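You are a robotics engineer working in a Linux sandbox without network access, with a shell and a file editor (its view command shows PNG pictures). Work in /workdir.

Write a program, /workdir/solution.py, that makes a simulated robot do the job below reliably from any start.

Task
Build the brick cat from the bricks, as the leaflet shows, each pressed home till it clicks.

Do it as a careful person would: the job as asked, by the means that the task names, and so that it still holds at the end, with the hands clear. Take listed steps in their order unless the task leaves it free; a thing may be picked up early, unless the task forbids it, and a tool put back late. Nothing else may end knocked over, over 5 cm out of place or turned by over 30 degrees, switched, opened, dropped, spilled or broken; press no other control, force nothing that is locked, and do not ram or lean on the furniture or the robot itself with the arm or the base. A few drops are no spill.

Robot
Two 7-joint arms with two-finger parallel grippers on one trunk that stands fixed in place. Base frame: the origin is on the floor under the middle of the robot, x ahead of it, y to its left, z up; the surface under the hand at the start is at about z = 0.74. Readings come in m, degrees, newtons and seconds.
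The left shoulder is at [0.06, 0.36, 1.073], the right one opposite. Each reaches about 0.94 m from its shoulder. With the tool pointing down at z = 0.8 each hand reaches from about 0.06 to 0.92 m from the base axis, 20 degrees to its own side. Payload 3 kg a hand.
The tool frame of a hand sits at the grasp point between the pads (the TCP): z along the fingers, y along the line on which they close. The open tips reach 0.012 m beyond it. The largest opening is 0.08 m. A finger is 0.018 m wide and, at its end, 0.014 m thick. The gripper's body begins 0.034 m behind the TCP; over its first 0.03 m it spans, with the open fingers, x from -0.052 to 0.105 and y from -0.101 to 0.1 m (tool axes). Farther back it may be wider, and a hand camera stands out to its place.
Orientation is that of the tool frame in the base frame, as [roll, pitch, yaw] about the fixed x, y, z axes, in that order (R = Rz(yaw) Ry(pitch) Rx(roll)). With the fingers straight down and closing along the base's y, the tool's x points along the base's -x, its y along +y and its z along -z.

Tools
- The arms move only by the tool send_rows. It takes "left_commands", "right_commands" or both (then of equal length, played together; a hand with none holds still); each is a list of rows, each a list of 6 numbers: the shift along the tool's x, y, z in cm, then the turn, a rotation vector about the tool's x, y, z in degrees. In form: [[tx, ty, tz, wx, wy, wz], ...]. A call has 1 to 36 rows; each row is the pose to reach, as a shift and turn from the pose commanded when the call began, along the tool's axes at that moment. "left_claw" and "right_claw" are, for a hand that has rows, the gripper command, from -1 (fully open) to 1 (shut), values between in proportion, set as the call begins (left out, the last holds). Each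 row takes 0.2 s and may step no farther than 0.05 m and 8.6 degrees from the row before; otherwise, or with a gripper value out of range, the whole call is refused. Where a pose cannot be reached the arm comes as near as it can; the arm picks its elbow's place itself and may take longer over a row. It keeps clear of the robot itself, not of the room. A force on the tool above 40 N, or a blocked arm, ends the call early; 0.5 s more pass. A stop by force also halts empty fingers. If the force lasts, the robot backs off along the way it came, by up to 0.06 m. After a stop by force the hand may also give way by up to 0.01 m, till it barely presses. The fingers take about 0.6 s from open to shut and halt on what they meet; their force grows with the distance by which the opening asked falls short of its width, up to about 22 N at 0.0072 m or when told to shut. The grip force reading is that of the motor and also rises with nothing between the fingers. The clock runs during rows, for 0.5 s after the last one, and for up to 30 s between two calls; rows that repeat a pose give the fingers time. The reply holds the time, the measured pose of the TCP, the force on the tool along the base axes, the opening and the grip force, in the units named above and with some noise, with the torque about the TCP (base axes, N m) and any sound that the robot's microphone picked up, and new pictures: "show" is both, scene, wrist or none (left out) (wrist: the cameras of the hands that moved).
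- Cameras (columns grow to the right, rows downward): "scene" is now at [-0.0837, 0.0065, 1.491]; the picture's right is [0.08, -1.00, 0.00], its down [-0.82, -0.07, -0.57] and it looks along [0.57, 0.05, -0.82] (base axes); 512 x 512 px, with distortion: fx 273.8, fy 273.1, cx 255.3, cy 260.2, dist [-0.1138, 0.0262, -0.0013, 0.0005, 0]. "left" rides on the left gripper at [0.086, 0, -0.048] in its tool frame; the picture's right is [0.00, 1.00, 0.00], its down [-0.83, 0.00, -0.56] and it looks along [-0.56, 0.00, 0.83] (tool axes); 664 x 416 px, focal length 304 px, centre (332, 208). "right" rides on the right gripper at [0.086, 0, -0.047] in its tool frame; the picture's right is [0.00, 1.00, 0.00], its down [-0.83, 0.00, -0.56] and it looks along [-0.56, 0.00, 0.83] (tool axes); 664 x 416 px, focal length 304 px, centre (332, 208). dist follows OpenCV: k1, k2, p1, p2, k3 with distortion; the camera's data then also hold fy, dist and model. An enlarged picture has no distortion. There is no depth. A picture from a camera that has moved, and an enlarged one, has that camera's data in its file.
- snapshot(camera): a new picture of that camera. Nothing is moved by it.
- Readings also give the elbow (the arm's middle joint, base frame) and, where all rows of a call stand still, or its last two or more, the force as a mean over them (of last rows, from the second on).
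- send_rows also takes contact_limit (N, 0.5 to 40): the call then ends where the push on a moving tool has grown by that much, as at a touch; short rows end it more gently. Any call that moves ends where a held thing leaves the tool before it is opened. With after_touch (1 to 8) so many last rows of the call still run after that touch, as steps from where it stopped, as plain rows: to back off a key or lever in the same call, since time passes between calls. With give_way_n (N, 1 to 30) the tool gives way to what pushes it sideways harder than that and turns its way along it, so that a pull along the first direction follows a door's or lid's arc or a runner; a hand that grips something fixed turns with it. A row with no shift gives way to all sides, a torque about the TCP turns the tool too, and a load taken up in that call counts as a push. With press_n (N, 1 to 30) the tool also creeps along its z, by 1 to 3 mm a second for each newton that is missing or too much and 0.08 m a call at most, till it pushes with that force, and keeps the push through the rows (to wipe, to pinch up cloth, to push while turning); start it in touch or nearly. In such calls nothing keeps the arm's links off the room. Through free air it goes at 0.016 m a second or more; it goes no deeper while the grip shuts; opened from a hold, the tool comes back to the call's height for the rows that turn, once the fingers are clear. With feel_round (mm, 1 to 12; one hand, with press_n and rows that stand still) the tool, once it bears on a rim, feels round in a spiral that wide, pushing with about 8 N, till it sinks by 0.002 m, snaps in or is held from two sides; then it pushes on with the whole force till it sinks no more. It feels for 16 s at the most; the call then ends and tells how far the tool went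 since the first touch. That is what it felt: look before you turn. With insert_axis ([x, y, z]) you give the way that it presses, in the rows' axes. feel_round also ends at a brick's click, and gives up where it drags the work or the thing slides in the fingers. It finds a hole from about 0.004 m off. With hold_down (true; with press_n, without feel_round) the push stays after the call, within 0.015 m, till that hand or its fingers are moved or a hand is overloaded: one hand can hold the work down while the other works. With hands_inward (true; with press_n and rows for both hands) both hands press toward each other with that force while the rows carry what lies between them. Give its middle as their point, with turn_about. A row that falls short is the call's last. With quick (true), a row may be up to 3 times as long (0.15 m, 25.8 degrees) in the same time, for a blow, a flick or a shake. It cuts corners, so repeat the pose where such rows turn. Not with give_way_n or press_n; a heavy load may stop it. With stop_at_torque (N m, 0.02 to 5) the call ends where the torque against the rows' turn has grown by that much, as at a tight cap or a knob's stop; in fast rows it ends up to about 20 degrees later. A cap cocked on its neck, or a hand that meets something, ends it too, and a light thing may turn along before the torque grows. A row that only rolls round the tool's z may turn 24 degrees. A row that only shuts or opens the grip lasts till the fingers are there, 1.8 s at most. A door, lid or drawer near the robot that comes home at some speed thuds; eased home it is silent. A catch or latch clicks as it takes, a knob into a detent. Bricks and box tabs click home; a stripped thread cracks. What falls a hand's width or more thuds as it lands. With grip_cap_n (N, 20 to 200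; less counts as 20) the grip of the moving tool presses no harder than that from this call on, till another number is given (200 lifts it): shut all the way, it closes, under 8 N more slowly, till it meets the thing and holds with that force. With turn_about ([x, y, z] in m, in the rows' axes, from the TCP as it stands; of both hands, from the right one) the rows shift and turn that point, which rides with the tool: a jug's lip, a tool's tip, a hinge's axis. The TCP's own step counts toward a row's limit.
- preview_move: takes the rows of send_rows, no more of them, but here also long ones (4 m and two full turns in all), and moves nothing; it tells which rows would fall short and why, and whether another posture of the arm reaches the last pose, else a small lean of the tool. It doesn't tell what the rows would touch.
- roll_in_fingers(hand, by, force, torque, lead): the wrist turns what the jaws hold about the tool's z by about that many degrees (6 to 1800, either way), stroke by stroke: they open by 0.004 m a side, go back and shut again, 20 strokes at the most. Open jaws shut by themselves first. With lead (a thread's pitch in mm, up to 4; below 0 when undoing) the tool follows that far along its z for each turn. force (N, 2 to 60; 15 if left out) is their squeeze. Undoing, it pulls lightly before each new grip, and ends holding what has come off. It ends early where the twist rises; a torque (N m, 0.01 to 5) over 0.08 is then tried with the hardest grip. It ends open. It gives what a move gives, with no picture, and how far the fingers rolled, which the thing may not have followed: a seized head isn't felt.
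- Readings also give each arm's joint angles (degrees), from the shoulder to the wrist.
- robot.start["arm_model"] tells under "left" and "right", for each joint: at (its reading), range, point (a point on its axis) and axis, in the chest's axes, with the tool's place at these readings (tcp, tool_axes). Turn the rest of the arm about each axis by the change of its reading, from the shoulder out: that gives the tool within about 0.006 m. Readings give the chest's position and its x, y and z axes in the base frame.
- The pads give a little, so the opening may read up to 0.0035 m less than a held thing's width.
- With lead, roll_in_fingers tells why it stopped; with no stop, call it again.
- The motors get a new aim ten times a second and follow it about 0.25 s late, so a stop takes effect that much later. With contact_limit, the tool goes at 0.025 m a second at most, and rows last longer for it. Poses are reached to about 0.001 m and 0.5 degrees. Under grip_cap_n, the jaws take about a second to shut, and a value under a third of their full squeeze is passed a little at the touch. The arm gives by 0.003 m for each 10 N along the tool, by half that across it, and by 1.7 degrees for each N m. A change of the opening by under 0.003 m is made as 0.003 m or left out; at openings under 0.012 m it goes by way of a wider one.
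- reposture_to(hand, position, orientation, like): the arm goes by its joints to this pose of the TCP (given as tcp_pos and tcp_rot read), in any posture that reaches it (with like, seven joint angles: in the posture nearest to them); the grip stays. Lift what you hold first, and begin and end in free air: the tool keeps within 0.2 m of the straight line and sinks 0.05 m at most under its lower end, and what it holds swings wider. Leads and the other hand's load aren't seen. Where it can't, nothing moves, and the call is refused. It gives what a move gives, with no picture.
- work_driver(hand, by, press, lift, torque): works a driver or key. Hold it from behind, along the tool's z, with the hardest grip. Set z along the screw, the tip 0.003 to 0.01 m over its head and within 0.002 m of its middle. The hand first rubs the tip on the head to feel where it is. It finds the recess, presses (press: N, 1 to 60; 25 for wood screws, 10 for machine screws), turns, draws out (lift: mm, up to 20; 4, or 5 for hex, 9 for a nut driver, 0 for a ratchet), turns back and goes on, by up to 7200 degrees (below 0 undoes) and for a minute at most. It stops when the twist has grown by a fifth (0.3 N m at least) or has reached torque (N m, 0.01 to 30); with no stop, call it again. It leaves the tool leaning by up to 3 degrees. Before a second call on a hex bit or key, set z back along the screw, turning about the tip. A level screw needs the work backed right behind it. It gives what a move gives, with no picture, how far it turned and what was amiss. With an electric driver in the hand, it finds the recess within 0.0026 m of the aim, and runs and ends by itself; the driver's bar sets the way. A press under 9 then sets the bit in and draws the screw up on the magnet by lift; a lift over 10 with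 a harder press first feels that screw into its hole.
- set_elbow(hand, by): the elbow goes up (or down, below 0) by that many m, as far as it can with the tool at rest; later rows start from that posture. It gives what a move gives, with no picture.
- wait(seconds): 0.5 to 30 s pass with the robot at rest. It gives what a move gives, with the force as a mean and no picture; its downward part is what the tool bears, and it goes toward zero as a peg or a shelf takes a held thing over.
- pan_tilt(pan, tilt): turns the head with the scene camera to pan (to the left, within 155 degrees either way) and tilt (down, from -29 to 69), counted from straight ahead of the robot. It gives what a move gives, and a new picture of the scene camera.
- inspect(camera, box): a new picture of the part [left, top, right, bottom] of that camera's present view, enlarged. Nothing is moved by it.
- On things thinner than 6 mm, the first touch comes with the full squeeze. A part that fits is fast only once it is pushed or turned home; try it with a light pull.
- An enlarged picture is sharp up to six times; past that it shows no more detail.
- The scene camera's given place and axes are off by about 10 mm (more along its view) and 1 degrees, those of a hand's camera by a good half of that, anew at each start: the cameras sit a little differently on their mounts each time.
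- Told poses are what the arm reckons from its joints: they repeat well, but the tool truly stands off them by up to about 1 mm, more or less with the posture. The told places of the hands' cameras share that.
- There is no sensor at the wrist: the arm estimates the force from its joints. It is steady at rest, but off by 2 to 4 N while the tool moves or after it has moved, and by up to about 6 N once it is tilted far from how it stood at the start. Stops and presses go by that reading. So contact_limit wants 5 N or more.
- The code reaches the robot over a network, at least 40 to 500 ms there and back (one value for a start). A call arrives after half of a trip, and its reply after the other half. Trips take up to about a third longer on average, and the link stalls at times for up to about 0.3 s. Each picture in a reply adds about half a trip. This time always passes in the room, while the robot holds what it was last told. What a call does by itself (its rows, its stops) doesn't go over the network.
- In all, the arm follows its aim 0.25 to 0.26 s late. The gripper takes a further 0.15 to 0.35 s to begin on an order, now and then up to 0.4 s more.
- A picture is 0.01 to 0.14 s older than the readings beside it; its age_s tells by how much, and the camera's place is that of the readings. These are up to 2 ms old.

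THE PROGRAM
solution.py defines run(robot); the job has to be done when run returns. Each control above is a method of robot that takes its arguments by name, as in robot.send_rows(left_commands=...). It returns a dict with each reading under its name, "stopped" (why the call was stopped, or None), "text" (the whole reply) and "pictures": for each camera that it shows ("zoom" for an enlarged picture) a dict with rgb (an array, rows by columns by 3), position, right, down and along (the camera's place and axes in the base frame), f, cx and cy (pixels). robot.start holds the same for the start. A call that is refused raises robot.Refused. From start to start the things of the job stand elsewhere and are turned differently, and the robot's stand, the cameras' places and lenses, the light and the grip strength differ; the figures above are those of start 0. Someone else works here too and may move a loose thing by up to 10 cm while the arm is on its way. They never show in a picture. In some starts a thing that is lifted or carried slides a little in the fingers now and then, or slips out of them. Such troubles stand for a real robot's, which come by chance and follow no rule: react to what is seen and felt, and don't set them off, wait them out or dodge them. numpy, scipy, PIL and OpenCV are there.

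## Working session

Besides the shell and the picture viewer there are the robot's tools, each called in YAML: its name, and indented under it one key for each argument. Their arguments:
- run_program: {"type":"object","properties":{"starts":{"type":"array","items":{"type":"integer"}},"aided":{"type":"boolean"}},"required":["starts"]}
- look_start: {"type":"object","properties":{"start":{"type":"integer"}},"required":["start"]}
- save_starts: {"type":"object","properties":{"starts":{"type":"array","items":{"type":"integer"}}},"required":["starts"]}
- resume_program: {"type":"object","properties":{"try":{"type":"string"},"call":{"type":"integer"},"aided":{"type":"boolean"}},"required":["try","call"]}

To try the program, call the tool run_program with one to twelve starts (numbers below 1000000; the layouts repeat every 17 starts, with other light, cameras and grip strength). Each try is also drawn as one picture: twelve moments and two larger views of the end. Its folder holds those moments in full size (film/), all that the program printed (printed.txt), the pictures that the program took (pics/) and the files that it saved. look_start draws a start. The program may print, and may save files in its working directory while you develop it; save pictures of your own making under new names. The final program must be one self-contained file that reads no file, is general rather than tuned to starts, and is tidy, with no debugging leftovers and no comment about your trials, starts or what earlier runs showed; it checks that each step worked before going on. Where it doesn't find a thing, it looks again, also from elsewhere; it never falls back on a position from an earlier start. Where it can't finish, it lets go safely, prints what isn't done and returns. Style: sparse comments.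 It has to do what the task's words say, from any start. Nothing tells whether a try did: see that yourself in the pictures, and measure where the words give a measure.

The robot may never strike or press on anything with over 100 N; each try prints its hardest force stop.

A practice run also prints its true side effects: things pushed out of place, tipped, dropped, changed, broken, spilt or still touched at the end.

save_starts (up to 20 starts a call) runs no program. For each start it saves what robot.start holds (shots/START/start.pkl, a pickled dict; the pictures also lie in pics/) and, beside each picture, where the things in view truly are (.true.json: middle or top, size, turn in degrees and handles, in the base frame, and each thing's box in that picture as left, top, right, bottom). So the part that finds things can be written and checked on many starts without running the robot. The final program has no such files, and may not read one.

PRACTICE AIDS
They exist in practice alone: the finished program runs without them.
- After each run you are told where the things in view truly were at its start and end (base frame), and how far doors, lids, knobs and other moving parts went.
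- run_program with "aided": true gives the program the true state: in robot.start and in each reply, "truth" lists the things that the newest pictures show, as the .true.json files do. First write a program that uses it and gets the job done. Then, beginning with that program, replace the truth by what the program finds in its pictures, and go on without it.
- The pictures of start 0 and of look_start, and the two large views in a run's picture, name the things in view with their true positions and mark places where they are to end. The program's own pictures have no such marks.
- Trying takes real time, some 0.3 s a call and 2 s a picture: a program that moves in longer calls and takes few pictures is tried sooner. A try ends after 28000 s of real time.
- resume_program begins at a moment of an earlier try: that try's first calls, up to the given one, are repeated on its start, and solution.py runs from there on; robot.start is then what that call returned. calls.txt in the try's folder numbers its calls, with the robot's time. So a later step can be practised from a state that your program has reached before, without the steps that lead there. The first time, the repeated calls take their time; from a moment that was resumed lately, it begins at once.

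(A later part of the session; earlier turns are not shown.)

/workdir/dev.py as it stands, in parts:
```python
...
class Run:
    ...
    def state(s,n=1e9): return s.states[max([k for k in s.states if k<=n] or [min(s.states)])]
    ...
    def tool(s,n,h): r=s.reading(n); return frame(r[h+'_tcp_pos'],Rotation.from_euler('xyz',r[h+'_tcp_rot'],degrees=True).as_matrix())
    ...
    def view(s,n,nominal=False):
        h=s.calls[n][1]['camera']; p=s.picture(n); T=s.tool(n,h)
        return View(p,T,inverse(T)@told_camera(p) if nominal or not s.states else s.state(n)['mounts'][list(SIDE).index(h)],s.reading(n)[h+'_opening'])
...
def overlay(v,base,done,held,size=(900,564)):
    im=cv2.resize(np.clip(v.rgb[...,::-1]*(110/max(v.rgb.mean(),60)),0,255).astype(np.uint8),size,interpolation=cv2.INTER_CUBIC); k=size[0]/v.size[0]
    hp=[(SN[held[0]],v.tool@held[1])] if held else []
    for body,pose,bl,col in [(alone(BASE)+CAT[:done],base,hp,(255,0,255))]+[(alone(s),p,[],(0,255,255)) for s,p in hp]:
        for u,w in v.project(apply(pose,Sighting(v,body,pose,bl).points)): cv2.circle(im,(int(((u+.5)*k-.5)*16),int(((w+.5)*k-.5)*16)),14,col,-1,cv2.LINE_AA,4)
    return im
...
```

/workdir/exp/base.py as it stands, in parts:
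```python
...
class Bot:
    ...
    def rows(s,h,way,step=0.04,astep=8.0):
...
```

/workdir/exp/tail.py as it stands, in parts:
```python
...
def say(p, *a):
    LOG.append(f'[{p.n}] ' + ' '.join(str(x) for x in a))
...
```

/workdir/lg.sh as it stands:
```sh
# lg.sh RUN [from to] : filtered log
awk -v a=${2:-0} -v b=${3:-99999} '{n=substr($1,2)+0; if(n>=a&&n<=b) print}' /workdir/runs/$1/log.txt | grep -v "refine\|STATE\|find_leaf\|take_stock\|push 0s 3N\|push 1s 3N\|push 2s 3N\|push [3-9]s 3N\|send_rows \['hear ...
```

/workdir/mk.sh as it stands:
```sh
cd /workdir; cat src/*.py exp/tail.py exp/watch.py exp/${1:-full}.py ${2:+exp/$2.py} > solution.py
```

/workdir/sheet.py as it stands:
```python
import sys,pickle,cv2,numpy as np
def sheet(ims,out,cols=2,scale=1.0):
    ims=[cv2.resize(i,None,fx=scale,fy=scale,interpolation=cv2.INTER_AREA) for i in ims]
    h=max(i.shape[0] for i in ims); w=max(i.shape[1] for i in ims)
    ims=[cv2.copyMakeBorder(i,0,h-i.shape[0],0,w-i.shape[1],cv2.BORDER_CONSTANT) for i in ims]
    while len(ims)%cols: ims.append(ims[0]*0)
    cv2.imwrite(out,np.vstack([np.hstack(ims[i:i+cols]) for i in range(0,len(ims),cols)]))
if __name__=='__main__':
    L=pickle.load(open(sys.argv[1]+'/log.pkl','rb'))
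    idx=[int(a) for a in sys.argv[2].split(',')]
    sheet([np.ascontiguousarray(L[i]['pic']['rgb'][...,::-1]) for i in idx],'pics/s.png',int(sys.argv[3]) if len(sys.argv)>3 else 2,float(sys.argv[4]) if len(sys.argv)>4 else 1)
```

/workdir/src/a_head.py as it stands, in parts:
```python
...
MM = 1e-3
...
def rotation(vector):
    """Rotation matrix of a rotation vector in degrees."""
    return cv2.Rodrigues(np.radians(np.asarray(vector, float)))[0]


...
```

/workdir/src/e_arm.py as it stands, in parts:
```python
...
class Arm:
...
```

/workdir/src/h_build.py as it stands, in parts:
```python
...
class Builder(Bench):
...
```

```bash
cd /workdir && cat > exp/slip.py <<'EOF'
RNG = np.random.default_rng()
DROPS = set(RNG.choice(13, 2, replace=False).tolist())
ARMED = []
real_send, real_attach = Arm.send, Builder.attach
def attach(b, arm, at):
    if b.done in DROPS:
        DROPS.discard(b.done); ARMED.append(1)
    return real_attach(b, arm, at)
def send(arm, rows, opening=None, **o):
    if ARMED and arm.held and len(rows) >= 5 and not o and opening is None:
        ARMED.clear()
        k = int(np.clip(RNG.uniform(.35, 1.1) * len(rows), 2, len(rows) - 2))
        real_send(arm, rows[:k])
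        d = np.r_[(np.array(rows[k]) - rows[k - 1])[:3], 0, 0, 0] / 3
        d[:3] = rotation(-np.array(rows[k - 1][3:])) @ d[:3]; d[2] = 0
        real_send(arm, [d * i for i in (1, 2, 3, 4)], min(arm.width + 8 * MM, .08))
        say(arm.robot, 'DROP', arm.held.shape.name, arm.tool[:3, 3])
        return real_send(arm, np.zeros((3, 6)), 0)
    return real_send(arm, rows, opening, **o)
Arm.send, Builder.attach = send, attach
EOF
sh mk.sh full slip && export OMP_NUM_THREADS=1 && (timeout 560 python fake.py 5 seed=1 > /tmp/f3.txt 2>&1 & timeout 560 python fake.py 16 seed=2 move=.02 > /tmp/f16.txt 2>&1; wait; cat /tmp/f3.txt /tmp/f16.txt)
```

```text
Step 2: the white 2x2 brick slipped out of the fingers.
Step 12: the brown sloped brick slipped out of the fingers.
Step 12: the fingers did not close well on the orange 2x4 brick.
Step 12: the fingers did not close well on the orange 2x4 brick.
Step 12: the fingers did not close well on the orange 2x4 brick.
Step 12: the fingers did not close well on the orange 2x4 brick.
Step 12: the fingers did not close well on the orange 2x4 brick.
Step 12: the fingers did not close well on the orange 2x4 brick.
Step 12: the fingers did not close well on the orange 2x4 brick.
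Not done: still to be put on are brown sloped brick, brown sloped brick.
== 5: built 11 calls 430 pics 140 sim 613s real 194s base moved 2 ['[74] LET FALL white 2x2 brick [0.69 0.01 0.78]', '[318] LET FALL brown sloped brick [ 0.71 -0.06  0.89]']
Step 3: the orange 2x6 brick slipped out of the fingers.
Step 7: the brown 1x2 brick slipped out of the fingers.
The cat is built.
== 16: built 13 calls 434 pics 138 sim 626s real 173s base moved 25 ['[53] HIT right 6 [ 0.84 -0.07  0.76] None', '[136] LET FALL orange 2x6 brick [ 0.7  -0.03  0.8 ]', '[254] LET FALL brown 1x2 brick [ 0.61 -0.05  0.84]']
```

```bash
cd /workdir && grep -v "refine\|take_stock" /tmp/fake5/log.txt | awk '{n=substr($1,2)+0; if(n>=310&&n<=375) print}' | cut -c1-220; grep -v "refine\|take_stock" /tmp/fake16/log.txt | awk '{n=substr($1,2)+0; if(n>=40&&n<=62) print}' | cut -c1-220
```

```text
[316] pick 1s left brown sloped brick (652.1,125.2,739.4|84.1) grip [-5.  0. 20.] [  0.    -0.   -95.87] op 0.014499999999999999 held [ 5.18  0.   20.47]
[316] pick 1s STATE done 11
[318] DROP brown sloped brick [ 0.72 -0.07  0.9 ]
[319] add_next TROUBLE the brown sloped brick slipped out of the fingers
[319] work TROUBLE the brown sloped brick slipped out of the fingers
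[322] find_base 3s (700.4,-31.9,739.4|-108.0)
[348] find_fallen 18s brown sloped brick near [ 0.74 -0.1   0.75] views 4 [ 737.71 -105.85  751.12] up [ 0. -0.  1.] 0.68
[348] survey 20s brown sloped brick (791.1,187.3,739.4|75.0) 0.94; brown sloped brick (737.7,-105.9,739.4|-129.4) 0.68
[350] watch_base 0s (700.9,-32.2,739.6|-108.5) [0.   0.01]
[355] pick TROUBLE the fingers did not close well on the orange 2x4 brick
[355] pick TROUBLE the fingers did not close well on the orange 2x4 brick
[355] shift_cat TROUBLE the fingers did not close well on the orange 2x4 brick
[355] prepare TROUBLE the fingers did not close well on the orange 2x4 brick
[355] work TROUBLE the fingers did not close well on the orange 2x4 brick
[359] find_base 4s (700.4,-31.3,739.4|-108.4)
[359] survey 0s brown sloped brick (791.1,187.3,739.4|75.0) 0.94; brown sloped brick (737.7,-105.9,739.4|-129.4) 0.68
[362] watch_base 0s (700.9,-32.3,739.6|-108.9) [0.   0.01]
[367] pick TROUBLE the fingers did not close well on the orange 2x4 brick
[367] pick TROUBLE the fingers did not close well on the orange 2x4 brick
[367] shift_cat TROUBLE the fingers did not close well on the orange 2x4 brick
[367] prepare TROUBLE the fingers did not close well on the orange 2x4 brick
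[367] work TROUBLE the fingers did not close well on the orange 2x4 brick
[371] find_base 4s (701.0,-31.6,739.4|-108.9)
[371] survey 0s brown sloped brick (791.1,187.3,739.4|75.0) 0.94; brown sloped brick (737.7,-105.9,739.4|-129.4) 0.68
[374] watch_base 0s (701.6,-32.3,739.6|-109.4) [0.   0.01]
[47] survey 34s orange 2x4 brick (586.8,270.8,740.1|98.0) 1.10; white 2x2 brick (637.9,71.1,740.1|55.1) 1.02; white 2x2 brick (698.0,116.4,740.1|12.0) 1.04; red 2x2 plate (777.9,187.4,740.1|88.9) 1.04; white 1x2 brick (6
[54] pick 3s right orange 2x6 brick (837.0,-61.0,740.1|88.8) grip [-12.     0.    22.57] [ -0.28 -13.    88.78] op 0.0305 held [-12.16  -0.    22.42]
[54] pick 3s STATE done 0
[59] set_down 0s (639.7,-172.2,762.5|-91.2)
[59] survey 0s orange 2x4 brick (586.8,270.8,740.1|98.0) 1.10; white 2x2 brick (637.9,71.1,740.1|55.1) 1.02; white 2x2 brick (698.0,116.4,740.1|12.0) 1.04; red 2x2 plate (777.9,187.4,740.1|88.9) 1.04; white 1x2 brick (65
```

run_program:
  starts: [306,307,308,309,310,311,312,313,314,315,316,317]

```text
start 306: the program ran to its end; ended at 2718 s after 1240 calls; force stops 0; side effects: brick cat on the floor; picture: runs/025_start306/film.png
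truly, at the start (base frame, m): green base plate middle [0.742, 0.013, 0.745], turned -93.0 degrees; white two-by-two brick middle [0.607, -0.113, 0.752], turned 96.0 degrees; white two-by-two brick middle [0.581, 0.075, 0.752], turned 66.0 degrees; orange two-by-six brick middle [0.787, -0.195, 0.752], turned 70.0 degrees; orange two-by-four brick middle [0.711, -0.27, 0.752], turned 79.0 degrees; white two-by-two brick middle [0.789, 0.192, 0.752], turned 101.0 degrees; red two-by-two building plate middle [0.735, 0.241, 0.745], turned 86.0 degrees; brown one-by-two brick middle [0.688, -0.136, 0.752], turned 78.0 degrees; orange two-by-three brick middle [0.835, 0.29, 0.752], turned 80.0 degrees; white one-by-two brick middle [0.597, 0.302, 0.752], turned 121.0 degrees; orange two-by-four brick middle [0.714, 0.325, 0.752], turned -99.0 degrees; pink one-by-two building tile middle [0.636, -0.257, 0.743], turned -81.0 degrees; brown one-by-two sloped brick middle [0.677, 0.161, 0.752], turned 83.0 degrees; brown one-by-two sloped brick middle [0.633, 0.119, 0.752], turned 112.0 degrees; leaflet middle [1.039, 0.017, 0.873], turned -82.0 degrees
truly, at the end (base frame, m): green base plate middle [0.758, 0.157, 0.745], turned -92.0 degrees; white two-by-two brick middle [0.76, 0.189, 0.758], turned 88.0 degrees; white two-by-two brick middle [0.757, 0.125, 0.758], turned 88.0 degrees; orange two-by-six brick middle [0.758, 0.157, 0.777], turned 88.0 degrees; orange two-by-four brick middle [0.759, 0.173, 0.797], turned 88.0 degrees; white two-by-two brick middle [0.757, 0.125, 0.797], turned 88.0 degrees; red two-by-two building plate middle [0.757, 0.125, 0.809], turned 88.0 degrees; brown one-by-two brick middle [0.76, 0.197, 0.816], turned -2.0 degrees;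 orange two-by-three brick middle [0.757, 0.117, 0.822], turned 88.0 degrees; white one-by-two brick middle [0.76, 0.197, 0.835], turned 178.0 degrees; orange two-by-four brick middle [0.757, 0.125, 0.841], turned 178.0 degrees; pink one-by-two building tile middle [0.757, 0.101, 0.833], turned -2.0 degrees; brown one-by-two sloped brick middle [0.781, 0.124, 0.861], turned -92.0 degrees
Step 1: the white 2x2 brick slipped out of the fingers.
Step 13: the brown sloped brick cannot be taken as it lies.
Step 13: the brown sloped brick slipped out of the fingers.
Step 13: the brown sloped brick is not to be seen.
Step 13: the brown sloped brick is not to be seen.
Step 13: the brown sloped brick has moved.
Step 13: the brown sloped brick is no longer where it was.
Step 13: the brown sloped brick is not to be seen.
Step 13: the brown sloped brick is not to be seen.
Not done: still to be put on are brown sloped brick.

start 307: the program ran to its end; ended at 1216 s after 529 calls; force stops 0; side effects: none; picture: runs/025_start307/film.png
truly, at the start (base frame, m): green base plate middle [0.692, -0.029, 0.745], turned -107.0 degrees; white two-by-two brick middle [0.788, -0.029, 0.752], turned 86.0 degrees; white two-by-two brick middle [0.68, 0.076, 0.752], turned 82.0 degrees; orange two-by-six brick middle [0.789, -0.233, 0.752], turned 98.0 degrees; orange two-by-four brick middle [0.787, -0.121, 0.752], turned 105.0 degrees; white two-by-two brick middle [0.762, 0.21, 0.752], turned 54.0 degrees; red two-by-two building plate middle [0.785, 0.271, 0.745], turned 93.0 degrees; brown one-by-two brick middle [0.732, -0.168, 0.752], turned 110.0 degrees; orange two-by-three brick middle [0.883, 0.296, 0.752], turned 117.0 degrees; white one-by-two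 brick middle [0.629, 0.328, 0.752], turned 93.0 degrees; orange two-by-four brick middle [0.712, 0.302, 0.752], turned -59.0 degrees; pink one-by-two building tile middle [0.565, -0.08, 0.743], turned -99.0 degrees; brown one-by-two sloped brick middle [0.592, 0.049, 0.752], turned 53.0 degrees; brown one-by-two sloped brick middle [0.708, 0.222, 0.752], turned 71.0 degrees
truly, at the end (base frame, m): green base plate middle [0.677, -0.027, 0.745], turned -106.0 degrees; white two-by-two brick middle [0.686, 0.004, 0.758], turned 74.0 degrees; white two-by-two brick middle [0.668, -0.058, 0.758], turned 74.0 degrees; orange two-by-six brick middle [0.677, -0.027, 0.777], turned 74.0 degrees; orange two-by-four brick middle [0.681, -0.012, 0.797], turned 74.0 degrees; white two-by-two brick middle [0.668, -0.058, 0.797], turned 74.0 degrees; red two-by-two building plate middle [0.668, -0.058, 0.809], turned 74.0 degrees; brown one-by-two brick middle [0.688, 0.011, 0.816], turned 164.0 degrees; orange two-by-three brick middle [0.666, -0.065, 0.822], turned 74.0 degrees; white one-by-two brick middle [0.688, 0.011, 0.835], turned 164.0 degrees; orange two-by-four brick middle [0.668, -0.058, 0.841], turned -16.0 degrees; pink one-by-two building tile middle [0.661, -0.081, 0.833], turned -16.0 degrees; brown one-by-two sloped brick middle [0.691, -0.064, 0.861], turned -106.0 degrees; brown one-by-two sloped brick middle [0.645, -0.051, 0.861], turned -106.0 degrees
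Step 1: the white 2x2 brick has moved.
Step 2: the white 2x2 brick slipped out of the fingers.
Step 6: the red 2x2 plate slipped out of the fingers.
Step 8: the orange 2x3 brick slipped out of the fingers.
Step 11: the pink tile cannot be taken as it lies.
The cat is built.

start 308: the program ran to its end; ended at 920 s after 431 calls; force stops 0; side effects: none; picture: runs/025_start308/film.png
truly, at the start (base frame, m): green base plate middle [0.689, 0.002, 0.745], turned -98.0 degrees; white two-by-two brick middle [0.75, -0.109, 0.752], turned 84.0 degrees; white two-by-two brick middle [0.717, 0.228, 0.752], turned 66.0 degrees; orange two-by-six brick middle [0.807, -0.126, 0.752], turned 82.0 degrees; orange two-by-four brick middle [0.595, -0.141, 0.752], turned 113.0 degrees; white two-by-two brick middle [0.901, 0.194, 0.752], turned 79.0 degrees; red two-by-two building plate middle [0.814, 0.297, 0.745], turned 87.0 degrees; brown one-by-two brick middle [0.672, -0.137, 0.752], turned 128.0 degrees; orange two-by-three brick middle [0.906, 0.306, 0.752], turned 68.0 degrees; white one-by-two brick middle [0.704, 0.298, 0.752], turned 55.0 degrees; orange two-by-four brick middle [0.81, 0.144, 0.752], turned -115.0 degrees; pink one-by-two building tile middle [0.682, -0.246, 0.743], turned -121.0 degrees; brown one-by-two sloped brick middle [0.672, 0.117, 0.752], turned 81.0 degrees; brown one-by-two sloped brick middle [0.752, 0.104, 0.752], turned 68.0 degrees
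truly, at the end (base frame, m): green base plate middle [0.68, 0.001, 0.745], turned -97.0 degrees; white two-by-two brick middle [0.676, -0.031, 0.758], turned 83.0 degrees; white two-by-two brick middle [0.676, -0.031, 0.796], turned 83.0 degrees; orange two-by-six brick middle [0.68, 0.001, 0.777], turned 83.0 degrees; orange two-by-four brick middle [0.682, 0.017, 0.797], turned 83.0 degrees; white two-by-two brick middle [0.684, 0.033, 0.758], turned 83.0 degrees; red two-by-two building plate middle [0.676, -0.031, 0.809], turned 83.0 degrees; brown one-by-two brick middle [0.685, 0.041, 0.816], turned 173.0 degrees; orange two-by-three brick middle [0.674, -0.039, 0.822], turned 83.0 degrees; white one-by-two brick middle [0.685, 0.041, 0.835], turned -7.0 degrees; orange two-by-four brick middle [0.682, 0.0, 0.824], turned 162.0 degrees; pink one-by-two building tile middle [0.682, -0.246, 0.743], turned -121.0 degrees; brown one-by-two sloped brick middle [0.6, 0.139, 0.752], turned 81.0 degrees; brown one-by-two sloped brick middle [0.68, 0.14, 0.752], turned 68.0 degrees
Step 1: the white 2x2 brick slipped out of the fingers.
Step 10: the orange 2x4 brick slipped out of the fingers.
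Step 10: the orange 2x4 brick has moved.
Step 10: the orange 2x4 brick has moved.
Step 10: the orange 2x4 brick has moved.
Step 10: the orange 2x4 brick has moved.
Step 10: the orange 2x4 brick has moved.
Step 10: the orange 2x4 brick has moved.
Step 10: the orange 2x4 brick has moved.
Not done: still to be put on are orange 2x4 brick, pink tile, brown sloped brick, brown sloped brick.

start 309: the program ran to its end; ended at 1660 s after 685 calls; force stops 0; side effects: none; picture: runs/025_start309/film.png
truly, at the start (base frame, m): green base plate middle [0.67, -0.034, 0.745], turned -108.0 degrees; white two-by-two brick middle [0.758, -0.031, 0.752], turned 128.0 degrees; white two-by-two brick middle [0.749, 0.151, 0.752], turned 85.0 degrees; orange two-by-six brick middle [0.777, -0.234, 0.752], turned 97.0 degrees; orange two-by-four brick middle [0.702, -0.224, 0.752], turned 86.0 degrees; white two-by-two brick middle [0.745, 0.237, 0.752], turned 73.0 degrees; red two-by-two building plate middle [0.78, 0.3, 0.745], turned 75.0 degrees; brown one-by-two brick middle [0.677, -0.141, 0.752], turned 103.0 degrees; orange two-by-three brick middle [0.889, 0.239, 0.752], turned 123.0 degrees; white one-by-two brick middle [0.591, 0.23, 0.752], turned 67.0 degrees; orange two-by-four brick middle [0.714, 0.311, 0.752], turned -99.0 degrees; pink one-by-two building tile middle [0.761, -0.105, 0.743], turned -81.0 degrees; brown one-by-two sloped brick middle [0.605, 0.148, 0.752], turned 82.0 degrees; brown one-by-two sloped brick middle [0.648, 0.184, 0.752], turned 103.0 degrees; leaflet middle [0.978, -0.079, 0.873], turned -76.0 degrees
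truly, at the end (base frame, m): green base plate middle [0.65, -0.031, 0.745], turned -106.0 degrees; white two-by-two brick middle [0.641, -0.062, 0.758], turned 164.0 degrees; white two-by-two brick middle [0.659, -0.001, 0.758], turned 74.0 degrees; orange two-by-six brick middle [0.65, -0.031, 0.777], turned 74.0 degrees; orange two-by-four brick middle [0.654, -0.016, 0.797], turned 74.0 degrees; white two-by-two brick middle [0.641, -0.062, 0.797], turned 74.0 degrees; red two-by-two building plate middle [0.641, -0.062, 0.809], turned 74.0 degrees; brown one-by-two brick middle [0.661, 0.007, 0.816], turned 164.0 degrees; orange two-by-three brick middle [0.639, -0.07, 0.822], turned 74.0 degrees; white one-by-two brick middle [0.661, 0.007, 0.835], turned -16.0 degrees; orange two-by-four brick middle [0.641, -0.062, 0.841], turned -16.0 degrees; pink one-by-two building tile middle [0.634, -0.085, 0.833], turned 164.0 degrees; brown one-by-two sloped brick middle [0.664, -0.069, 0.861], turned -106.0 degrees; brown one-by-two sloped brick middle [0.618, -0.055, 0.861], turned -106.0 degrees
Step 4: the orange 2x4 brick slipped out of the fingers.
Step 4: the orange 2x4 brick has moved.
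Step 4: the right hand was held up on its way.
Step 4: the right hand was held up on its way.
Step 4: the orange 2x4 brick slipped out of the fingers.
Step 9: the white 1x2 brick slipped out of the fingers.
Step 11: the pink tile slipped out of the fingers.
Step 11: the right hand was held up on its way.
Step 11: the pink tile slipped out of the fingers.
The cat is built.

start 310: the program ran to its end; ended at 4403 s after 1926 calls; force stops 0; side effects: none; picture: runs/025_start310/film.png
truly, at the start (base frame, m): green base plate middle [0.715, -0.029, 0.745], turned -99.0 degrees; white two-by-two brick middle [0.806, -0.03, 0.752], turned 119.0 degrees; white two-by-two brick middle [0.708, 0.201, 0.752], turned 68.0 degrees; orange two-by-six brick middle [0.789, -0.197, 0.752], turned 98.0 degrees; orange two-by-four brick middle [0.713, -0.226, 0.752], turned 84.0 degrees; white two-by-two brick middle [0.815, 0.161, 0.752], turned 85.0 degrees; red two-by-two building plate middle [0.705, 0.273, 0.745], turned 92.0 degrees; brown one-by-two brick middle [0.565, -0.086, 0.752], turned 104.0 degrees; orange two-by-three brick middle [0.845, 0.26, 0.752], turned 91.0 degrees; white one-by-two brick middle [0.656, 0.326, 0.752], turned 62.0 degrees; orange two-by-four brick middle [0.579, 0.246, 0.752], turned -92.0 degrees; pink one-by-two building tile middle [0.639, -0.141, 0.743], turned -65.0 degrees; brown one-by-two sloped brick middle [0.728, 0.086, 0.752], turned 92.0 degrees; brown one-by-two sloped brick middle [0.758, 0.174, 0.752], turned 95.0 degrees
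truly, at the end (base frame, m): green base plate middle [0.693, -0.014, 0.745], turned -100.0 degrees; white two-by-two brick middle [0.687, -0.046, 0.758], turned 80.0 degrees; white two-by-two brick middle [0.687, -0.046, 0.797], turned 80.0 degrees; orange two-by-six brick middle [0.693, -0.014, 0.777], turned 80.0 degrees; orange two-by-four brick middle [0.696, 0.002, 0.797], turned 80.0 degrees; white two-by-two brick middle [0.698, 0.018, 0.758], turned 80.0 degrees; red two-by-two building plate middle [0.687, -0.046, 0.809], turned 80.0 degrees; brown one-by-two brick middle [0.7, 0.025, 0.816], turned 170.0 degrees; orange two-by-three brick middle [0.686, -0.053, 0.822], turned 80.0 degrees; white one-by-two brick middle [0.7, 0.025, 0.835], turned -10.0 degrees; orange two-by-four brick middle [0.687, -0.045, 0.841], turned -10.0 degrees; pink one-by-two building tile middle [0.683, -0.069, 0.833], turned -10.0 degrees; brown one-by-two sloped brick middle [0.664, -0.041, 0.86], turned -100.0 degrees; brown one-by-two sloped brick middle [0.711, -0.049, 0.861], turned -100.0 degrees
Step 3: the orange 2x6 brick slipped out of the fingers.
Step 3: the orange 2x6 brick cannot be taken as it lies.
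Step 3: the orange 2x6 brick slipped out of the fingers.
Step 3: the orange 2x6 brick cannot be taken as it lies.
Step 6: the red 2x2 plate slipped out of the fingers.
Step 6: the red 2x2 plate slipped out of the fingers.
Step 7: the brown 1x2 brick slipped out of the fingers.
The cat is built.

start 311: the program ran to its end; ended at 863 s after 433 calls; force stops 0; side effects: none; picture: runs/025_start311/film.png
truly, at the start (base frame, m): green base plate middle [0.701, -0.032, 0.745], turned -108.0 degrees; white two-by-two brick middle [0.735, -0.147, 0.752], turned 106.0 degrees; white two-by-two brick middle [0.601, 0.072, 0.752], turned 63.0 degrees; orange two-by-six brick middle [0.788, -0.158, 0.752], turned 90.0 degrees; orange two-by-four brick middle [0.591, -0.242, 0.752], turned 111.0 degrees; white two-by-two brick middle [0.731, 0.162, 0.752], turned 80.0 degrees; red two-by-two building plate middle [0.795, 0.282, 0.745], turned 73.0 degrees; brown one-by-two brick middle [0.589, -0.084, 0.752], turned 84.0 degrees; orange two-by-three brick middle [0.85, 0.249, 0.752], turned 85.0 degrees; white one-by-two brick middle [0.563, 0.222, 0.752], turned 97.0 degrees; orange two-by-four brick middle [0.727, 0.289, 0.752], turned -92.0 degrees; pink one-by-two building tile middle [0.578, -0.173, 0.743], turned -85.0 degrees; brown one-by-two sloped brick middle [0.652, 0.125, 0.752], turned 84.0 degrees; brown one-by-two sloped brick middle [0.791, 0.187, 0.752], turned 75.0 degrees
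truly, at the end (base frame, m): green base plate middle [0.689, -0.037, 0.745], turned -106.0 degrees; white two-by-two brick middle [0.681, -0.068, 0.758], turned 74.0 degrees; white two-by-two brick middle [0.698, -0.006, 0.758], turned 74.0 degrees; orange two-by-six brick middle [0.689, -0.037, 0.777], turned 74.0 degrees; orange two-by-four brick middle [0.694, -0.021, 0.797], turned 74.0 degrees; white two-by-two brick middle [0.681, -0.068, 0.796], turned 74.0 degrees; red two-by-two building plate middle [0.681, -0.068, 0.809], turned -16.0 degrees; brown one-by-two brick middle [0.7, 0.002, 0.816], turned 164.0 degrees; orange two-by-three brick middle [0.678, -0.075, 0.822], turned 74.0 degrees; white one-by-two brick middle [0.7, 0.002, 0.835], turned 164.0 degrees; orange two-by-four brick middle [0.681, -0.068, 0.841], turned -16.0 degrees; pink one-by-two building tile middle [0.674, -0.091, 0.833], turned -16.0 degrees; brown one-by-two sloped brick middle [0.704, -0.074, 0.861], turned -106.0 degrees; brown one-by-two sloped brick middle [0.658, -0.061, 0.861], turned -106.0 degrees
Step 6: the red 2x2 plate slipped out of the fingers.
Step 7: the brown 1x2 brick slipped out of the fingers.
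Step 11: the pink tile has moved.
Step 11: the pink tile is no longer where it was.
The cat is built.

start 312: the program ran to its end; ended at 2665 s after 795 calls; force stops 0; side effects: none; picture: runs/025_start312/film.png
truly, at the start (base frame, m): green base plate middle [0.692, 0.005, 0.745], turned -124.0 degrees; white two-by-two brick middle [0.731, -0.119, 0.752], turned 76.0 degrees; white two-by-two brick middle [0.715, 0.129, 0.752], turned 58.0 degrees; orange two-by-six brick middle [0.815, -0.128, 0.752], turned 78.0 degrees; orange two-by-four brick middle [0.731, -0.247, 0.752], turned 78.0 degrees; white two-by-two brick middle [0.763, 0.205, 0.752], turned 69.0 degrees; red two-by-two building plate middle [0.783, 0.308, 0.745], turned 108.0 degrees; brown one-by-two brick middle [0.642, -0.116, 0.752], turned 80.0 degrees; orange two-by-three brick middle [0.833, 0.156, 0.752], turned 84.0 degrees; white one-by-two brick middle [0.623, 0.258, 0.752], turned 92.0 degrees; orange two-by-four brick middle [0.713, 0.325, 0.752], turned -122.0 degrees; pink one-by-two building tile middle [0.621, -0.211, 0.743], turned -77.0 degrees; brown one-by-two sloped brick middle [0.775, 0.123, 0.752], turned 93.0 degrees; brown one-by-two sloped brick middle [0.55, 0.169, 0.752], turned 105.0 degrees
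truly, at the end (base frame, m): green base plate middle [0.727, -0.005, 0.745], turned -127.0 degrees; white two-by-two brick middle [0.708, -0.031, 0.758], turned 53.0 degrees; white two-by-two brick middle [0.747, 0.02, 0.758], turned 53.0 degrees; orange two-by-six brick middle [0.727, -0.005, 0.777], turned 53.0 degrees; orange two-by-four brick middle [0.731, -0.247, 0.752], turned 78.0 degrees; white two-by-two brick middle [0.763, 0.205, 0.752], turned 69.0 degrees; red two-by-two building plate middle [0.783, 0.308, 0.745], turned 108.0 degrees; brown one-by-two brick middle [0.642, -0.116, 0.752], turned 80.0 degrees; orange two-by-three brick middle [0.833, 0.156, 0.752], turned 84.0 degrees; white one-by-two brick middle [0.623, 0.258, 0.752], turned 92.0 degrees; orange two-by-four brick middle [0.713, 0.325, 0.752], turned -122.0 degrees; pink one-by-two building tile middle [0.621, -0.211, 0.743], turned -77.0 degrees; brown one-by-two sloped brick middle [0.775, 0.123, 0.752], turned 93.0 degrees; brown one-by-two sloped brick middle [0.55, 0.169, 0.752], turned 105.0 degrees
Step 3: the cat is not where it was.
Step 3: the orange 2x6 brick is no longer where it was.
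Step 3: the orange 2x6 brick is no longer where it was.
Step 3: the orange 2x6 brick is no longer where it was.
Step 3: the orange 2x6 brick is no longer where it was.
Step 3: the orange 2x6 brick is no longer where it was.
Step 3: the orange 2x6 brick is no longer where it was.
Step 3: the orange 2x6 brick is no longer where it was.
Not done: still to be put on are orange 2x6 brick, orange 2x4 brick, white 2x2 brick, red 2x2 plate, brown 1x2 brick, orange 2x3 brick, white 1x2 brick, orange 2x4 brick, pink tile, brown sloped brick, brown sloped brick.

start 313: the program ran to its end; ended at 1365 s after 578 calls; force stops 0; side effects: none; picture: runs/025_start313/film.png
truly, at the start (base frame, m): green base plate middle [0.745, -0.017, 0.745], turned -109.0 degrees; white two-by-two brick middle [0.603, -0.144, 0.752], turned 122.0 degrees; white two-by-two brick middle [0.601, 0.203, 0.752], turned 121.0 degrees; orange two-by-six brick middle [0.785, -0.153, 0.752], turned 66.0 degrees; orange two-by-four brick middle [0.76, -0.263, 0.752], turned 106.0 degrees; white two-by-two brick middle [0.72, 0.177, 0.752], turned 73.0 degrees; red two-by-two building plate middle [0.774, 0.292, 0.745], turned 99.0 degrees; brown one-by-two brick middle [0.605, -0.087, 0.752], turned 106.0 degrees; orange two-by-three brick middle [0.899, 0.292, 0.752], turned 112.0 degrees; white one-by-two brick middle [0.795, 0.199, 0.752], turned 129.0 degrees; orange two-by-four brick middle [0.709, 0.272, 0.752], turned -94.0 degrees; pink one-by-two building tile middle [0.553, -0.207, 0.743], turned -99.0 degrees; brown one-by-two sloped brick middle [0.562, 0.121, 0.752], turned 108.0 degrees; brown one-by-two sloped brick middle [0.634, 0.146, 0.752], turned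 96.0 degrees
truly, at the end (base frame, m): green base plate middle [0.692, -0.009, 0.745], turned -108.0 degrees; white two-by-two brick middle [0.682, -0.039, 0.758], turned 162.0 degrees; white two-by-two brick middle [0.682, -0.039, 0.797], turned 162.0 degrees; orange two-by-six brick middle [0.692, -0.009, 0.777], turned 72.0 degrees; orange two-by-four brick middle [0.697, 0.006, 0.797], turned 72.0 degrees; white two-by-two brick middle [0.702, 0.021, 0.758], turned 72.0 degrees; red two-by-two building plate middle [0.682, -0.039, 0.809], turned 72.0 degrees; brown one-by-two brick middle [0.705, 0.029, 0.816], turned 162.0 degrees; orange two-by-three brick middle [0.68, -0.047, 0.822], turned 72.0 degrees; white one-by-two brick middle [0.705, 0.029, 0.835], turned 162.0 degrees; orange two-by-four brick middle [0.682, -0.039, 0.841], turned -18.0 degrees; pink one-by-two building tile middle [0.675, -0.062, 0.833], turned -18.0 degrees; brown one-by-two sloped brick middle [0.659, -0.032, 0.86], turned -108.0 degrees; brown one-by-two sloped brick middle [0.705, -0.047, 0.861], turned -108.0 degrees
Step 1: the white 2x2 brick slipped out of the fingers.
Step 6: the red 2x2 plate slipped out of the fingers.
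Step 8: the orange 2x3 brick slipped out of the fingers.
Step 13: the brown sloped brick slipped out of the fingers.
The cat is built.

start 314: the program ran to its end; ended at 1283 s after 580 calls; force stops 1, the hardest at 40 N; side effects: none; picture: runs/025_start314/film.png
truly, at the start (base frame, m): green base plate middle [0.755, -0.002, 0.745], turned -83.0 degrees; white two-by-two brick middle [0.66, -0.097, 0.752], turned 123.0 degrees; white two-by-two brick middle [0.64, 0.058, 0.752], turned 103.0 degrees; orange two-by-six brick middle [0.849, -0.077, 0.752], turned 78.0 degrees; orange two-by-four brick middle [0.733, -0.231, 0.752], turned 113.0 degrees; white two-by-two brick middle [0.709, 0.101, 0.752], turned 84.0 degrees; red two-by-two building plate middle [0.807, 0.297, 0.745], turned 67.0 degrees; brown one-by-two brick middle [0.75, -0.155, 0.752], turned 57.0 degrees; orange two-by-three brick middle [0.86, 0.236, 0.752], turned 88.0 degrees; white one-by-two brick middle [0.65, 0.315, 0.752], turned 73.0 degrees; orange two-by-four brick middle [0.707, 0.277, 0.752], turned -81.0 degrees; pink one-by-two building tile middle [0.791, -0.248, 0.743], turned -95.0 degrees; brown one-by-two sloped brick middle [0.65, 0.135, 0.752], turned 120.0 degrees; brown one-by-two sloped brick middle [0.737, 0.172, 0.752], turned 96.0 degrees
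truly, at the end (base frame, m): green base plate middle [0.71, 0.02, 0.745], turned -84.0 degrees; white two-by-two brick middle [0.706, 0.051, 0.758], turned 96.0 degrees; white two-by-two brick middle [0.714, -0.012, 0.758], turned 96.0 degrees; orange two-by-six brick middle [0.71, 0.02, 0.777], turned 96.0 degrees; orange two-by-four brick middle [0.708, 0.035, 0.797], turned 96.0 degrees; white two-by-two brick middle [0.714, -0.012, 0.797], turned 96.0 degrees; red two-by-two building plate middle [0.713, -0.012, 0.809], turned 97.0 degrees; brown one-by-two brick middle [0.706, 0.059, 0.816], turned 6.0 degrees; orange two-by-three brick middle [0.714, -0.02, 0.822], turned 97.0 degrees; white one-by-two brick middle [0.706, 0.059, 0.835], turned 6.0 degrees; orange two-by-four brick middle [0.713, -0.012, 0.841], turned 7.0 degrees; pink one-by-two building tile middle [0.716, -0.036, 0.833], turned -174.0 degrees; brown one-by-two sloped brick middle [0.737, -0.01, 0.861], turned -84.0 degrees; brown one-by-two sloped brick middle [0.689, -0.015, 0.86], turned -83.0 degrees
Step 1: the white 2x2 brick has moved.
Step 1: the white 2x2 brick is no longer where it was.
Step 2: the white 2x2 brick slipped out of the fingers.
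Step 13: the brown sloped brick slipped out of the fingers.
The cat is built.

start 315: the program ran to its end; ended at 213 s after 73 calls; force stops 0; side effects: none; picture: runs/025_start315/film.png
truly, at the start (base frame, m): green base plate middle [0.703, -0.018, 0.745], turned -75.0 degrees; white two-by-two brick middle [0.619, -0.062, 0.752], turned 103.0 degrees; white two-by-two brick middle [0.791, 0.09, 0.752], turned 116.0 degrees; orange two-by-six brick middle [0.841, -0.159, 0.752], turned 85.0 degrees; orange two-by-four brick middle [0.744, -0.253, 0.752], turned 84.0 degrees; white two-by-two brick middle [0.811, 0.153, 0.752], turned 65.0 degrees; red two-by-two building plate middle [0.703, 0.243, 0.745], turned 86.0 degrees; brown one-by-two brick middle [0.67, -0.133, 0.752], turned 61.0 degrees; orange two-by-three brick middle [0.862, 0.293, 0.752], turned 99.0 degrees; white one-by-two brick middle [0.586, 0.175, 0.752], turned 109.0 degrees; orange two-by-four brick middle [0.723, 0.315, 0.752], turned -83.0 degrees; pink one-by-two building tile middle [0.634, -0.225, 0.743], turned -99.0 degrees; brown one-by-two sloped brick middle [0.76, 0.206, 0.752], turned 85.0 degrees; brown one-by-two sloped brick middle [0.614, 0.099, 0.752], turned 73.0 degrees
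truly, at the end (base frame, m): green base plate middle [0.703, -0.018, 0.745], turned -75.0 degrees; white two-by-two brick middle [0.619, -0.062, 0.752], turned 103.0 degrees; white two-by-two brick middle [0.791, 0.09, 0.752], turned 116.0 degrees; orange two-by-six brick middle [0.906, -0.188, 0.752], turned 76.0 degrees; orange two-by-four brick middle [0.744, -0.253, 0.752], turned 84.0 degrees; white two-by-two brick middle [0.811, 0.153, 0.752], turned 65.0 degrees; red two-by-two building plate middle [0.703, 0.243, 0.745], turned 86.0 degrees; brown one-by-two brick middle [0.67, -0.133, 0.752], turned 61.0 degrees; orange two-by-three brick middle [0.862, 0.293, 0.752], turned 99.0 degrees; white one-by-two brick middle [0.586, 0.175, 0.752], turned 109.0 degrees; orange two-by-four brick middle [0.723, 0.315, 0.752], turned -83.0 degrees; pink one-by-two building tile middle [0.634, -0.225, 0.743], turned -99.0 degrees; brown one-by-two sloped brick middle [0.76, 0.206, 0.752], turned 85.0 degrees; brown one-by-two sloped brick middle [0.614, 0.099, 0.752], turned 73.0 degrees
Step 1: the orange 2x6 brick has moved.
Step 1: the orange 2x6 brick is no longer where it was.
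Step 1: the orange 2x6 brick cannot be reached.
Step 1: the orange 2x6 brick cannot be reached.
Step 1: the orange 2x6 brick cannot be reached.
Step 1: the orange 2x6 brick cannot be reached.
Step 1: the orange 2x6 brick cannot be reached.
Step 1: the orange 2x6 brick cannot be reached.
Not done: still to be put on are white 2x2 brick, white 2x2 brick, orange 2x6 brick, orange 2x4 brick, white 2x2 brick, red 2x2 plate, brown 1x2 brick, orange 2x3 brick, white 1x2 brick, orange 2x4 brick, pink tile, brown sloped brick, brown sloped brick.

start 316: the program ran to its end; ended at 1292 s after 619 calls; force stops 0; side effects: none; picture: runs/025_start316/film.png
truly, at the start (base frame, m): green base plate middle [0.689, -0.039, 0.745], turned -97.0 degrees; white two-by-two brick middle [0.721, -0.164, 0.752], turned 94.0 degrees; white two-by-two brick middle [0.819, 0.104, 0.752], turned 128.0 degrees; orange two-by-six brick middle [0.801, -0.133, 0.752], turned 65.0 degrees; orange two-by-four brick middle [0.614, -0.206, 0.752], turned 91.0 degrees; white two-by-two brick middle [0.842, 0.232, 0.752], turned 71.0 degrees; red two-by-two building plate middle [0.77, 0.334, 0.745], turned 60.0 degrees; brown one-by-two brick middle [0.773, -0.044, 0.752], turned 52.0 degrees; orange two-by-three brick middle [0.872, 0.318, 0.752], turned 83.0 degrees; white one-by-two brick middle [0.756, 0.239, 0.752], turned 89.0 degrees; orange two-by-four brick middle [0.703, 0.317, 0.752], turned -86.0 degrees; pink one-by-two building tile middle [0.673, -0.261, 0.743], turned -117.0 degrees; brown one-by-two sloped brick middle [0.724, 0.096, 0.752], turned 80.0 degrees; brown one-by-two sloped brick middle [0.583, 0.168, 0.752], turned 105.0 degrees
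truly, at the end (base frame, m): green base plate middle [0.634, 0.041, 0.745], turned -96.0 degrees; white two-by-two brick middle [0.631, 0.009, 0.758], turned 84.0 degrees; white two-by-two brick middle [0.638, 0.073, 0.758], turned 84.0 degrees; orange two-by-six brick middle [0.634, 0.041, 0.777], turned 84.0 degrees; orange two-by-four brick middle [0.636, 0.057, 0.796], turned 84.0 degrees; white two-by-two brick middle [0.631, 0.009, 0.796], turned 84.0 degrees; red two-by-two building plate middle [0.631, 0.009, 0.809], turned 84.0 degrees; brown one-by-two brick middle [0.639, 0.081, 0.816], turned -6.0 degrees; orange two-by-three brick middle [0.63, 0.001, 0.822], turned 84.0 degrees; white one-by-two brick middle [0.639, 0.081, 0.835], turned 174.0 degrees; orange two-by-four brick middle [0.631, 0.009, 0.841], turned -6.0 degrees; pink one-by-two building tile middle [0.629, -0.014, 0.833], turned -6.0 degrees; brown one-by-two sloped brick middle [0.607, 0.012, 0.861], turned -96.0 degrees; brown one-by-two sloped brick middle [0.655, 0.007, 0.861], turned -96.0 degrees
Step 3: the orange 2x6 brick has moved.
Step 3: the orange 2x6 brick is no longer where it was.
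Step 7: the brown 1x2 brick slipped out of the fingers.
Step 11: the pink tile slipped out of the fingers.
The cat is built.

start 317: the program ran to its end; ended at 1274 s after 554 calls; force stops 0; side effects: none; picture: runs/025_start317/film.png
truly, at the start (base frame, m): green base plate middle [0.686, -0.006, 0.745], turned -78.0 degrees; white two-by-two brick middle [0.708, -0.185, 0.752], turned 60.0 degrees; white two-by-two brick middle [0.817, 0.092, 0.752], turned 87.0 degrees; orange two-by-six brick middle [0.819, -0.088, 0.752], turned 105.0 degrees; orange two-by-four brick middle [0.773, -0.271, 0.752], turned 82.0 degrees; white two-by-two brick middle [0.818, 0.167, 0.752], turned 84.0 degrees; red two-by-two building plate middle [0.742, 0.184, 0.745], turned 103.0 degrees; brown one-by-two brick middle [0.638, -0.157, 0.752], turned 83.0 degrees; orange two-by-three brick middle [0.763, 0.358, 0.752], turned 86.0 degrees; white one-by-two brick middle [0.584, 0.308, 0.752], turned 67.0 degrees; orange two-by-four brick middle [0.717, 0.273, 0.752], turned -79.0 degrees; pink one-by-two building tile middle [0.64, -0.223, 0.743], turned -82.0 degrees; brown one-by-two sloped brick middle [0.752, 0.111, 0.752], turned 82.0 degrees; brown one-by-two sloped brick middle [0.659, 0.269, 0.752], turned 125.0 degrees
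truly, at the end (base frame, m): green base plate middle [0.597, 0.089, 0.745], turned -78.0 degrees; white two-by-two brick middle [0.591, 0.12, 0.758], turned 102.0 degrees; white two-by-two brick middle [0.603, 0.057, 0.758], turned 102.0 degrees; orange two-by-six brick middle [0.597, 0.089, 0.777], turned 102.0 degrees; orange two-by-four brick middle [0.603, 0.057, 0.841], turned 12.0 degrees; white two-by-two brick middle [0.603, 0.057, 0.796], turned 102.0 degrees; red two-by-two building plate middle [0.603, 0.057, 0.809], turned 102.0 degrees; brown one-by-two brick middle [0.589, 0.128, 0.816], turned 12.0 degrees; orange two-by-three brick middle [0.605, 0.049, 0.822], turned 102.0 degrees; white one-by-two brick middle [0.589, 0.128, 0.835], turned 12.0 degrees; orange two-by-four brick middle [0.594, 0.104, 0.797], turned -78.0 degrees; pink one-by-two building tile middle [0.608, 0.034, 0.833], turned -168.0 degrees; brown one-by-two sloped brick middle [0.627, 0.062, 0.861], turned -78.0 degrees; brown one-by-two sloped brick middle [0.58, 0.052, 0.861], turned -78.0 degrees
Step 6: the red 2x2 plate slipped out of the fingers.
Step 8: the orange 2x3 brick slipped out of the fingers.
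Step 11: the pink tile slipped out of the fingers.
The cat is built.
```

```bash
cd /workdir
W=200 sh lg.sh 025_start312 0 330 | tail -n 75
```

```text
[8] find_base 3s (689.7,4.4,740.0|-124.3)
[10] find_base 6s (695.7,4.5,731.9|-123.6)
[12] find_base 5s (691.3,9.6,731.9|-124.6)
[14] find_base 7s (748.8,19.8,731.9|-126.9)
[16] find_base 6s (762.8,19.2,731.9|-126.6)
[16] fit_mount 1s [40.68 -9.01 49.94 -0.02 -7.54 8.3 ] (726.2,19.1,689.0|-136.5) 47.44
[18] find_base 6s (771.8,15.2,731.9|-127.0)
[20] find_base 8s (773.4,21.5,734.0|-126.8)
[22] find_base 9s (766.8,21.9,731.9|-126.5)
[24] find_base 7s (763.8,19.9,731.9|-126.7)
[24] fit_mount 0s [-1.17 1.1 -9.01 0.05 -0.18 0.18] (767.6,17.5,740.1|-126.8) 1.47
[27] find_base 8s (768.1,17.7,742.2|-127.1)
[29] find_base 7s (768.0,18.0,740.1|-127.2)
[31] find_base 9s (768.4,18.1,742.2|-127.5)
[33] find_base 9s (767.6,17.1,740.1|-127.2)
[33] fit_mount 0s [-0.64 -2.86 1.75 -0.64 0.19 0.34] (768.1,17.8,739.5|-127.4) 1.30
[64] survey 357s orange 2x4 brick (712.9,326.1,739.5|58.0) 0.87; white 2x2 brick (761.8,207.0,739.5|68.4) 0.85; white 1x2 brick (624.9,258.7,739.5|91.1) 0.99; white 2x2 brick (715.2,128.8,739.5|57.0) 
[66] watch_base 0s (767.8,17.9,738.7|-127.4) [0. 0.]
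[70] send_rows ["stopped in row 11 (left hand): the force on the tool changed by as much as was asked; the commanded pose now lies on the row's line, as far along as the tool got"]
[73] pick 21s left green base plate (768.5,17.6,738.7|-127.4) grip [0. 0. 13.] [0. 0. -127.37] op 0.0623 held [-0.14 0. 13.97]
[78] watch_base 0s (733.4,-2.8,739.5|-127.9) [0. 0.]
[78] shift_cat 35s True (733.4,-2.8,739.5|-127.9)
[86] pick 27s right white 2x2 brick (730.9,-117.4,739.5|75.6) grip [0. 0. 20.] [0. -0. 75.58] op 0.031 held [-0.19 0. 19.81]
[89] watch_held 3s [0.94 -0.16 18.83] [0.26 -0.32] yaw 0.01
[89] watch_base 0s (732.6,-3.1,740.2|-127.3) [0. 0.]
[89] sight 3s home (713.5,-27.9,765.6|-127.3) slack 60 heading 53
[92] hover 3s [-0.08 0.11 7.27] [-0.2 0. 0.37] F [-0.1 1.1 -1.7]
[94] push 4s 6N [0.82 0.51 3.07] F [-0.8 0.2 6.1] 
[95] push 4s 14N [0.92 0.51 0.17] F [1.3 1.9 12.8] click
[99] watch_base 0s (731.1,-3.3,739.9|-127.7) [-0. 0.]
[99] is_on 1s True 0.64
[107] pick 25s left white 2x2 brick (714.3,130.0,739.5|56.9) grip [0. 0. 20.] [0. -0. 56.87] op 0.0307 held [-0.41 0. 19.51]
[110] watch_held 2s [-0.09 0.18 19.28] [0.25 -0.34] yaw -0.01
[110] watch_base 0s (730.8,-3.0,739.5|-128.1) [0. -0.01]
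[110] sight 2s home (750.6,21.9,765.3|-128.1) slack 23 heading 52
[113] hover 2s [0.03 0.09 6.57] [0.11 0.1 0.3 ] F [1.2 0.5 0.2]
[115] push 5s 6N [0.43 0.39 2.77] F [-1.4 1.5 7.6] 
[116] push 4s 14N [0.53 0.49 0.07] F [-0.7 0.9 15.3] click
[120] watch_base 0s (729.6,-2.9,739.5|-127.9) [0. -0.01]
[120] is_on 1s True 0.71
[129] pick 29s right orange 2x6 brick (815.2,-127.6,739.5|77.4) grip [0. 0. 15.] [0. -0. 77.44] op 0.031 held [-0.09 -0. 14.81]
[132] watch_held 2s [-0.23 -0.12 14.1 ] [0.21 0.22] yaw 0.02
[132] watch_base 0s (729.4,-3.5,740.7|-127.2) [0. -0.]
[132] sight 2s home (729.4,-3.4,780.2|-127.2) slack 36 heading 53
[135] hover 2s [-0.15 -0.13 6.74] [0.39 -0.03 -0.07] F [0.9 0.4 -0.4]
[137] push 5s 6N [0.35 0.07 3.04] F [-0.4 -0.4 7.4] 
[138] push 5s 25N [0.75 -0.13 -0.26] F [1. -0.2 24.4] click
[142] watch_base TROUBLE the cat is not where it was
[142] is_on TROUBLE the cat is not where it was
[142] add_next TROUBLE the cat is not where it was
[142] work TROUBLE the cat is not where it was
[146] find_base 2s (726.7,-5.5,739.5|-127.9)
[211] find_fallen 25s orange 2x6 brick near [0.73 -0. 0.78] views 5 None
[230] find_fallen 38s orange 2x6 brick near [0.5 -0.09 0.76] views 6 [498.45 -105.95 766.5 ] up [0.94 -0. 0.33] 0.46
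[230] survey 565s orange 2x4 brick (714.7,327.0,739.5|57.9) 0.87; white 2x2 brick (764.2,206.5,739.5|68.1) 0.85; white 1x2 brick (624.1,260.0,739.5|92.3) 0.99; orange 2x3 brick (834.4,157.9,739.5|83.9
[230] plan_turn 1s right cost 25.5 w 23 pick [-0. 0. 89.99] put [0.62 -0.32 0.77] [0. -0. 90.] up [0.18 0.93 0.33]
[232] pick TROUBLE the orange 2x6 brick is no longer where it was
[232] pick TROUBLE the orange 2x6 brick is no longer where it was
[232] prepare TROUBLE the orange 2x6 brick is no longer where it was
[232] work TROUBLE the orange 2x6 brick is no longer where it was
[236] find_base 5s (726.8,-5.7,739.5|-127.8)
[304] find_fallen 31s orange 2x6 brick near [0.73 -0. 0.78] views 5 None
[323] find_fallen 32s orange 2x6 brick near [0.5 -0.09 0.76] views 6 [498.96 -94.64 762.96] up [-0.94 0. -0.33] 0.46
[323] survey 591s orange 2x4 brick (715.0,326.9,739.5|58.0) 0.87; white 2x2 brick (764.3,206.3,739.5|68.4) 0.85; white 1x2 brick (624.5,259.7,739.5|91.9) 0.99; orange 2x3 brick (832.3,155.9,739.5|83.3
[323] plan_turn 1s right cost 25.4 w 23 pick [-0. -0. 89.97] put [0.62 -0.32 0.76] [0. -0. 90.] up [-0.01 -0.94 -0.33]
[325] pick TROUBLE the orange 2x6 brick is no longer where it was
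[325] pick TROUBLE the orange 2x6 brick is no longer where it was
[325] prepare TROUBLE the orange 2x6 brick is no longer where it was
[325] work TROUBLE the orange 2x6 brick is no longer where it was
[329] find_base 2s (726.8,-5.6,739.5|-127.7)
```

```bash
cd /workdir && grep -n "^\[1[34]" runs/025_start312/log.txt | cut -c1-160 | head -30; cat > t20.py <<'EOF'
from dev import *
r=Run('025_start312'); n=142; v=r.view(n); st=r.state(n)
a=overlay(v,st['base'],2,None); b=overlay(v,st['base'],3,None)
c=cv2.resize(v.rgb[...,::-1].astype(np.uint8),(900,564))
v2=r.view(146); d=cv2.resize(v2.rgb[...,::-1].astype(np.uint8),(900,564))
cv2.imwrite('/tmp/a.png',np.vstack([np.hstack([a,b]),np.hstack([c,d])]))
EOF
python t20.py
```

```text
7:[14] find_base 7s (748.8,19.8,731.9|-126.9)
8:[14] refine 0s green base plate x1 0.63
93:[132] refine 0s orange 2x6 brick x1 0.63
94:[132] refine 0s orange 2x6 brick x1 0.66
95:[132] watch_held 2s [-0.23 -0.12 14.1 ] [0.21 0.22] yaw 0.02
96:[132] refine 0s green base plate x3 0.67
97:[132] watch_base 0s (729.4,-3.5,740.7|-127.2) [ 0. -0.]
98:[132] sight 2s home (729.4,-3.4,780.2|-127.2) slack 36 heading 53
99:[135] hover 2s [-0.15 -0.13  6.74] [ 0.39 -0.03 -0.07] F [ 0.9  0.4 -0.4]
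100:[136] push 4s 3N [ 0.05 -0.03  3.34] F [0.5 0.6 2.1] 
101:[137] push 5s 6N [0.35 0.07 3.04] F [-0.4 -0.4  7.4] 
102:[138] send_rows ['heard: click']
103:[138] push 5s 25N [ 0.75 -0.13 -0.26] F [ 1.  -0.2 24.4] click
104:[139] push 4s 3N [-2.25 -1.13 -0.16] F [ 0.3 -1.6  3.9] 
105:[142] refine 0s green base plate x3 0.31
106:[142] watch_base TROUBLE the cat is not where it was
107:[142] is_on TROUBLE the cat is not where it was
108:[142] add_next TROUBLE the cat is not where it was
109:[142] work TROUBLE the cat is not where it was
110:[146] find_base 2s (726.7,-5.5,739.5|-127.9)
111:[146] refine 0s green base plate x3 0.35
112:[149] take_stock 19s 10 ['orange 2x6 brick']
```

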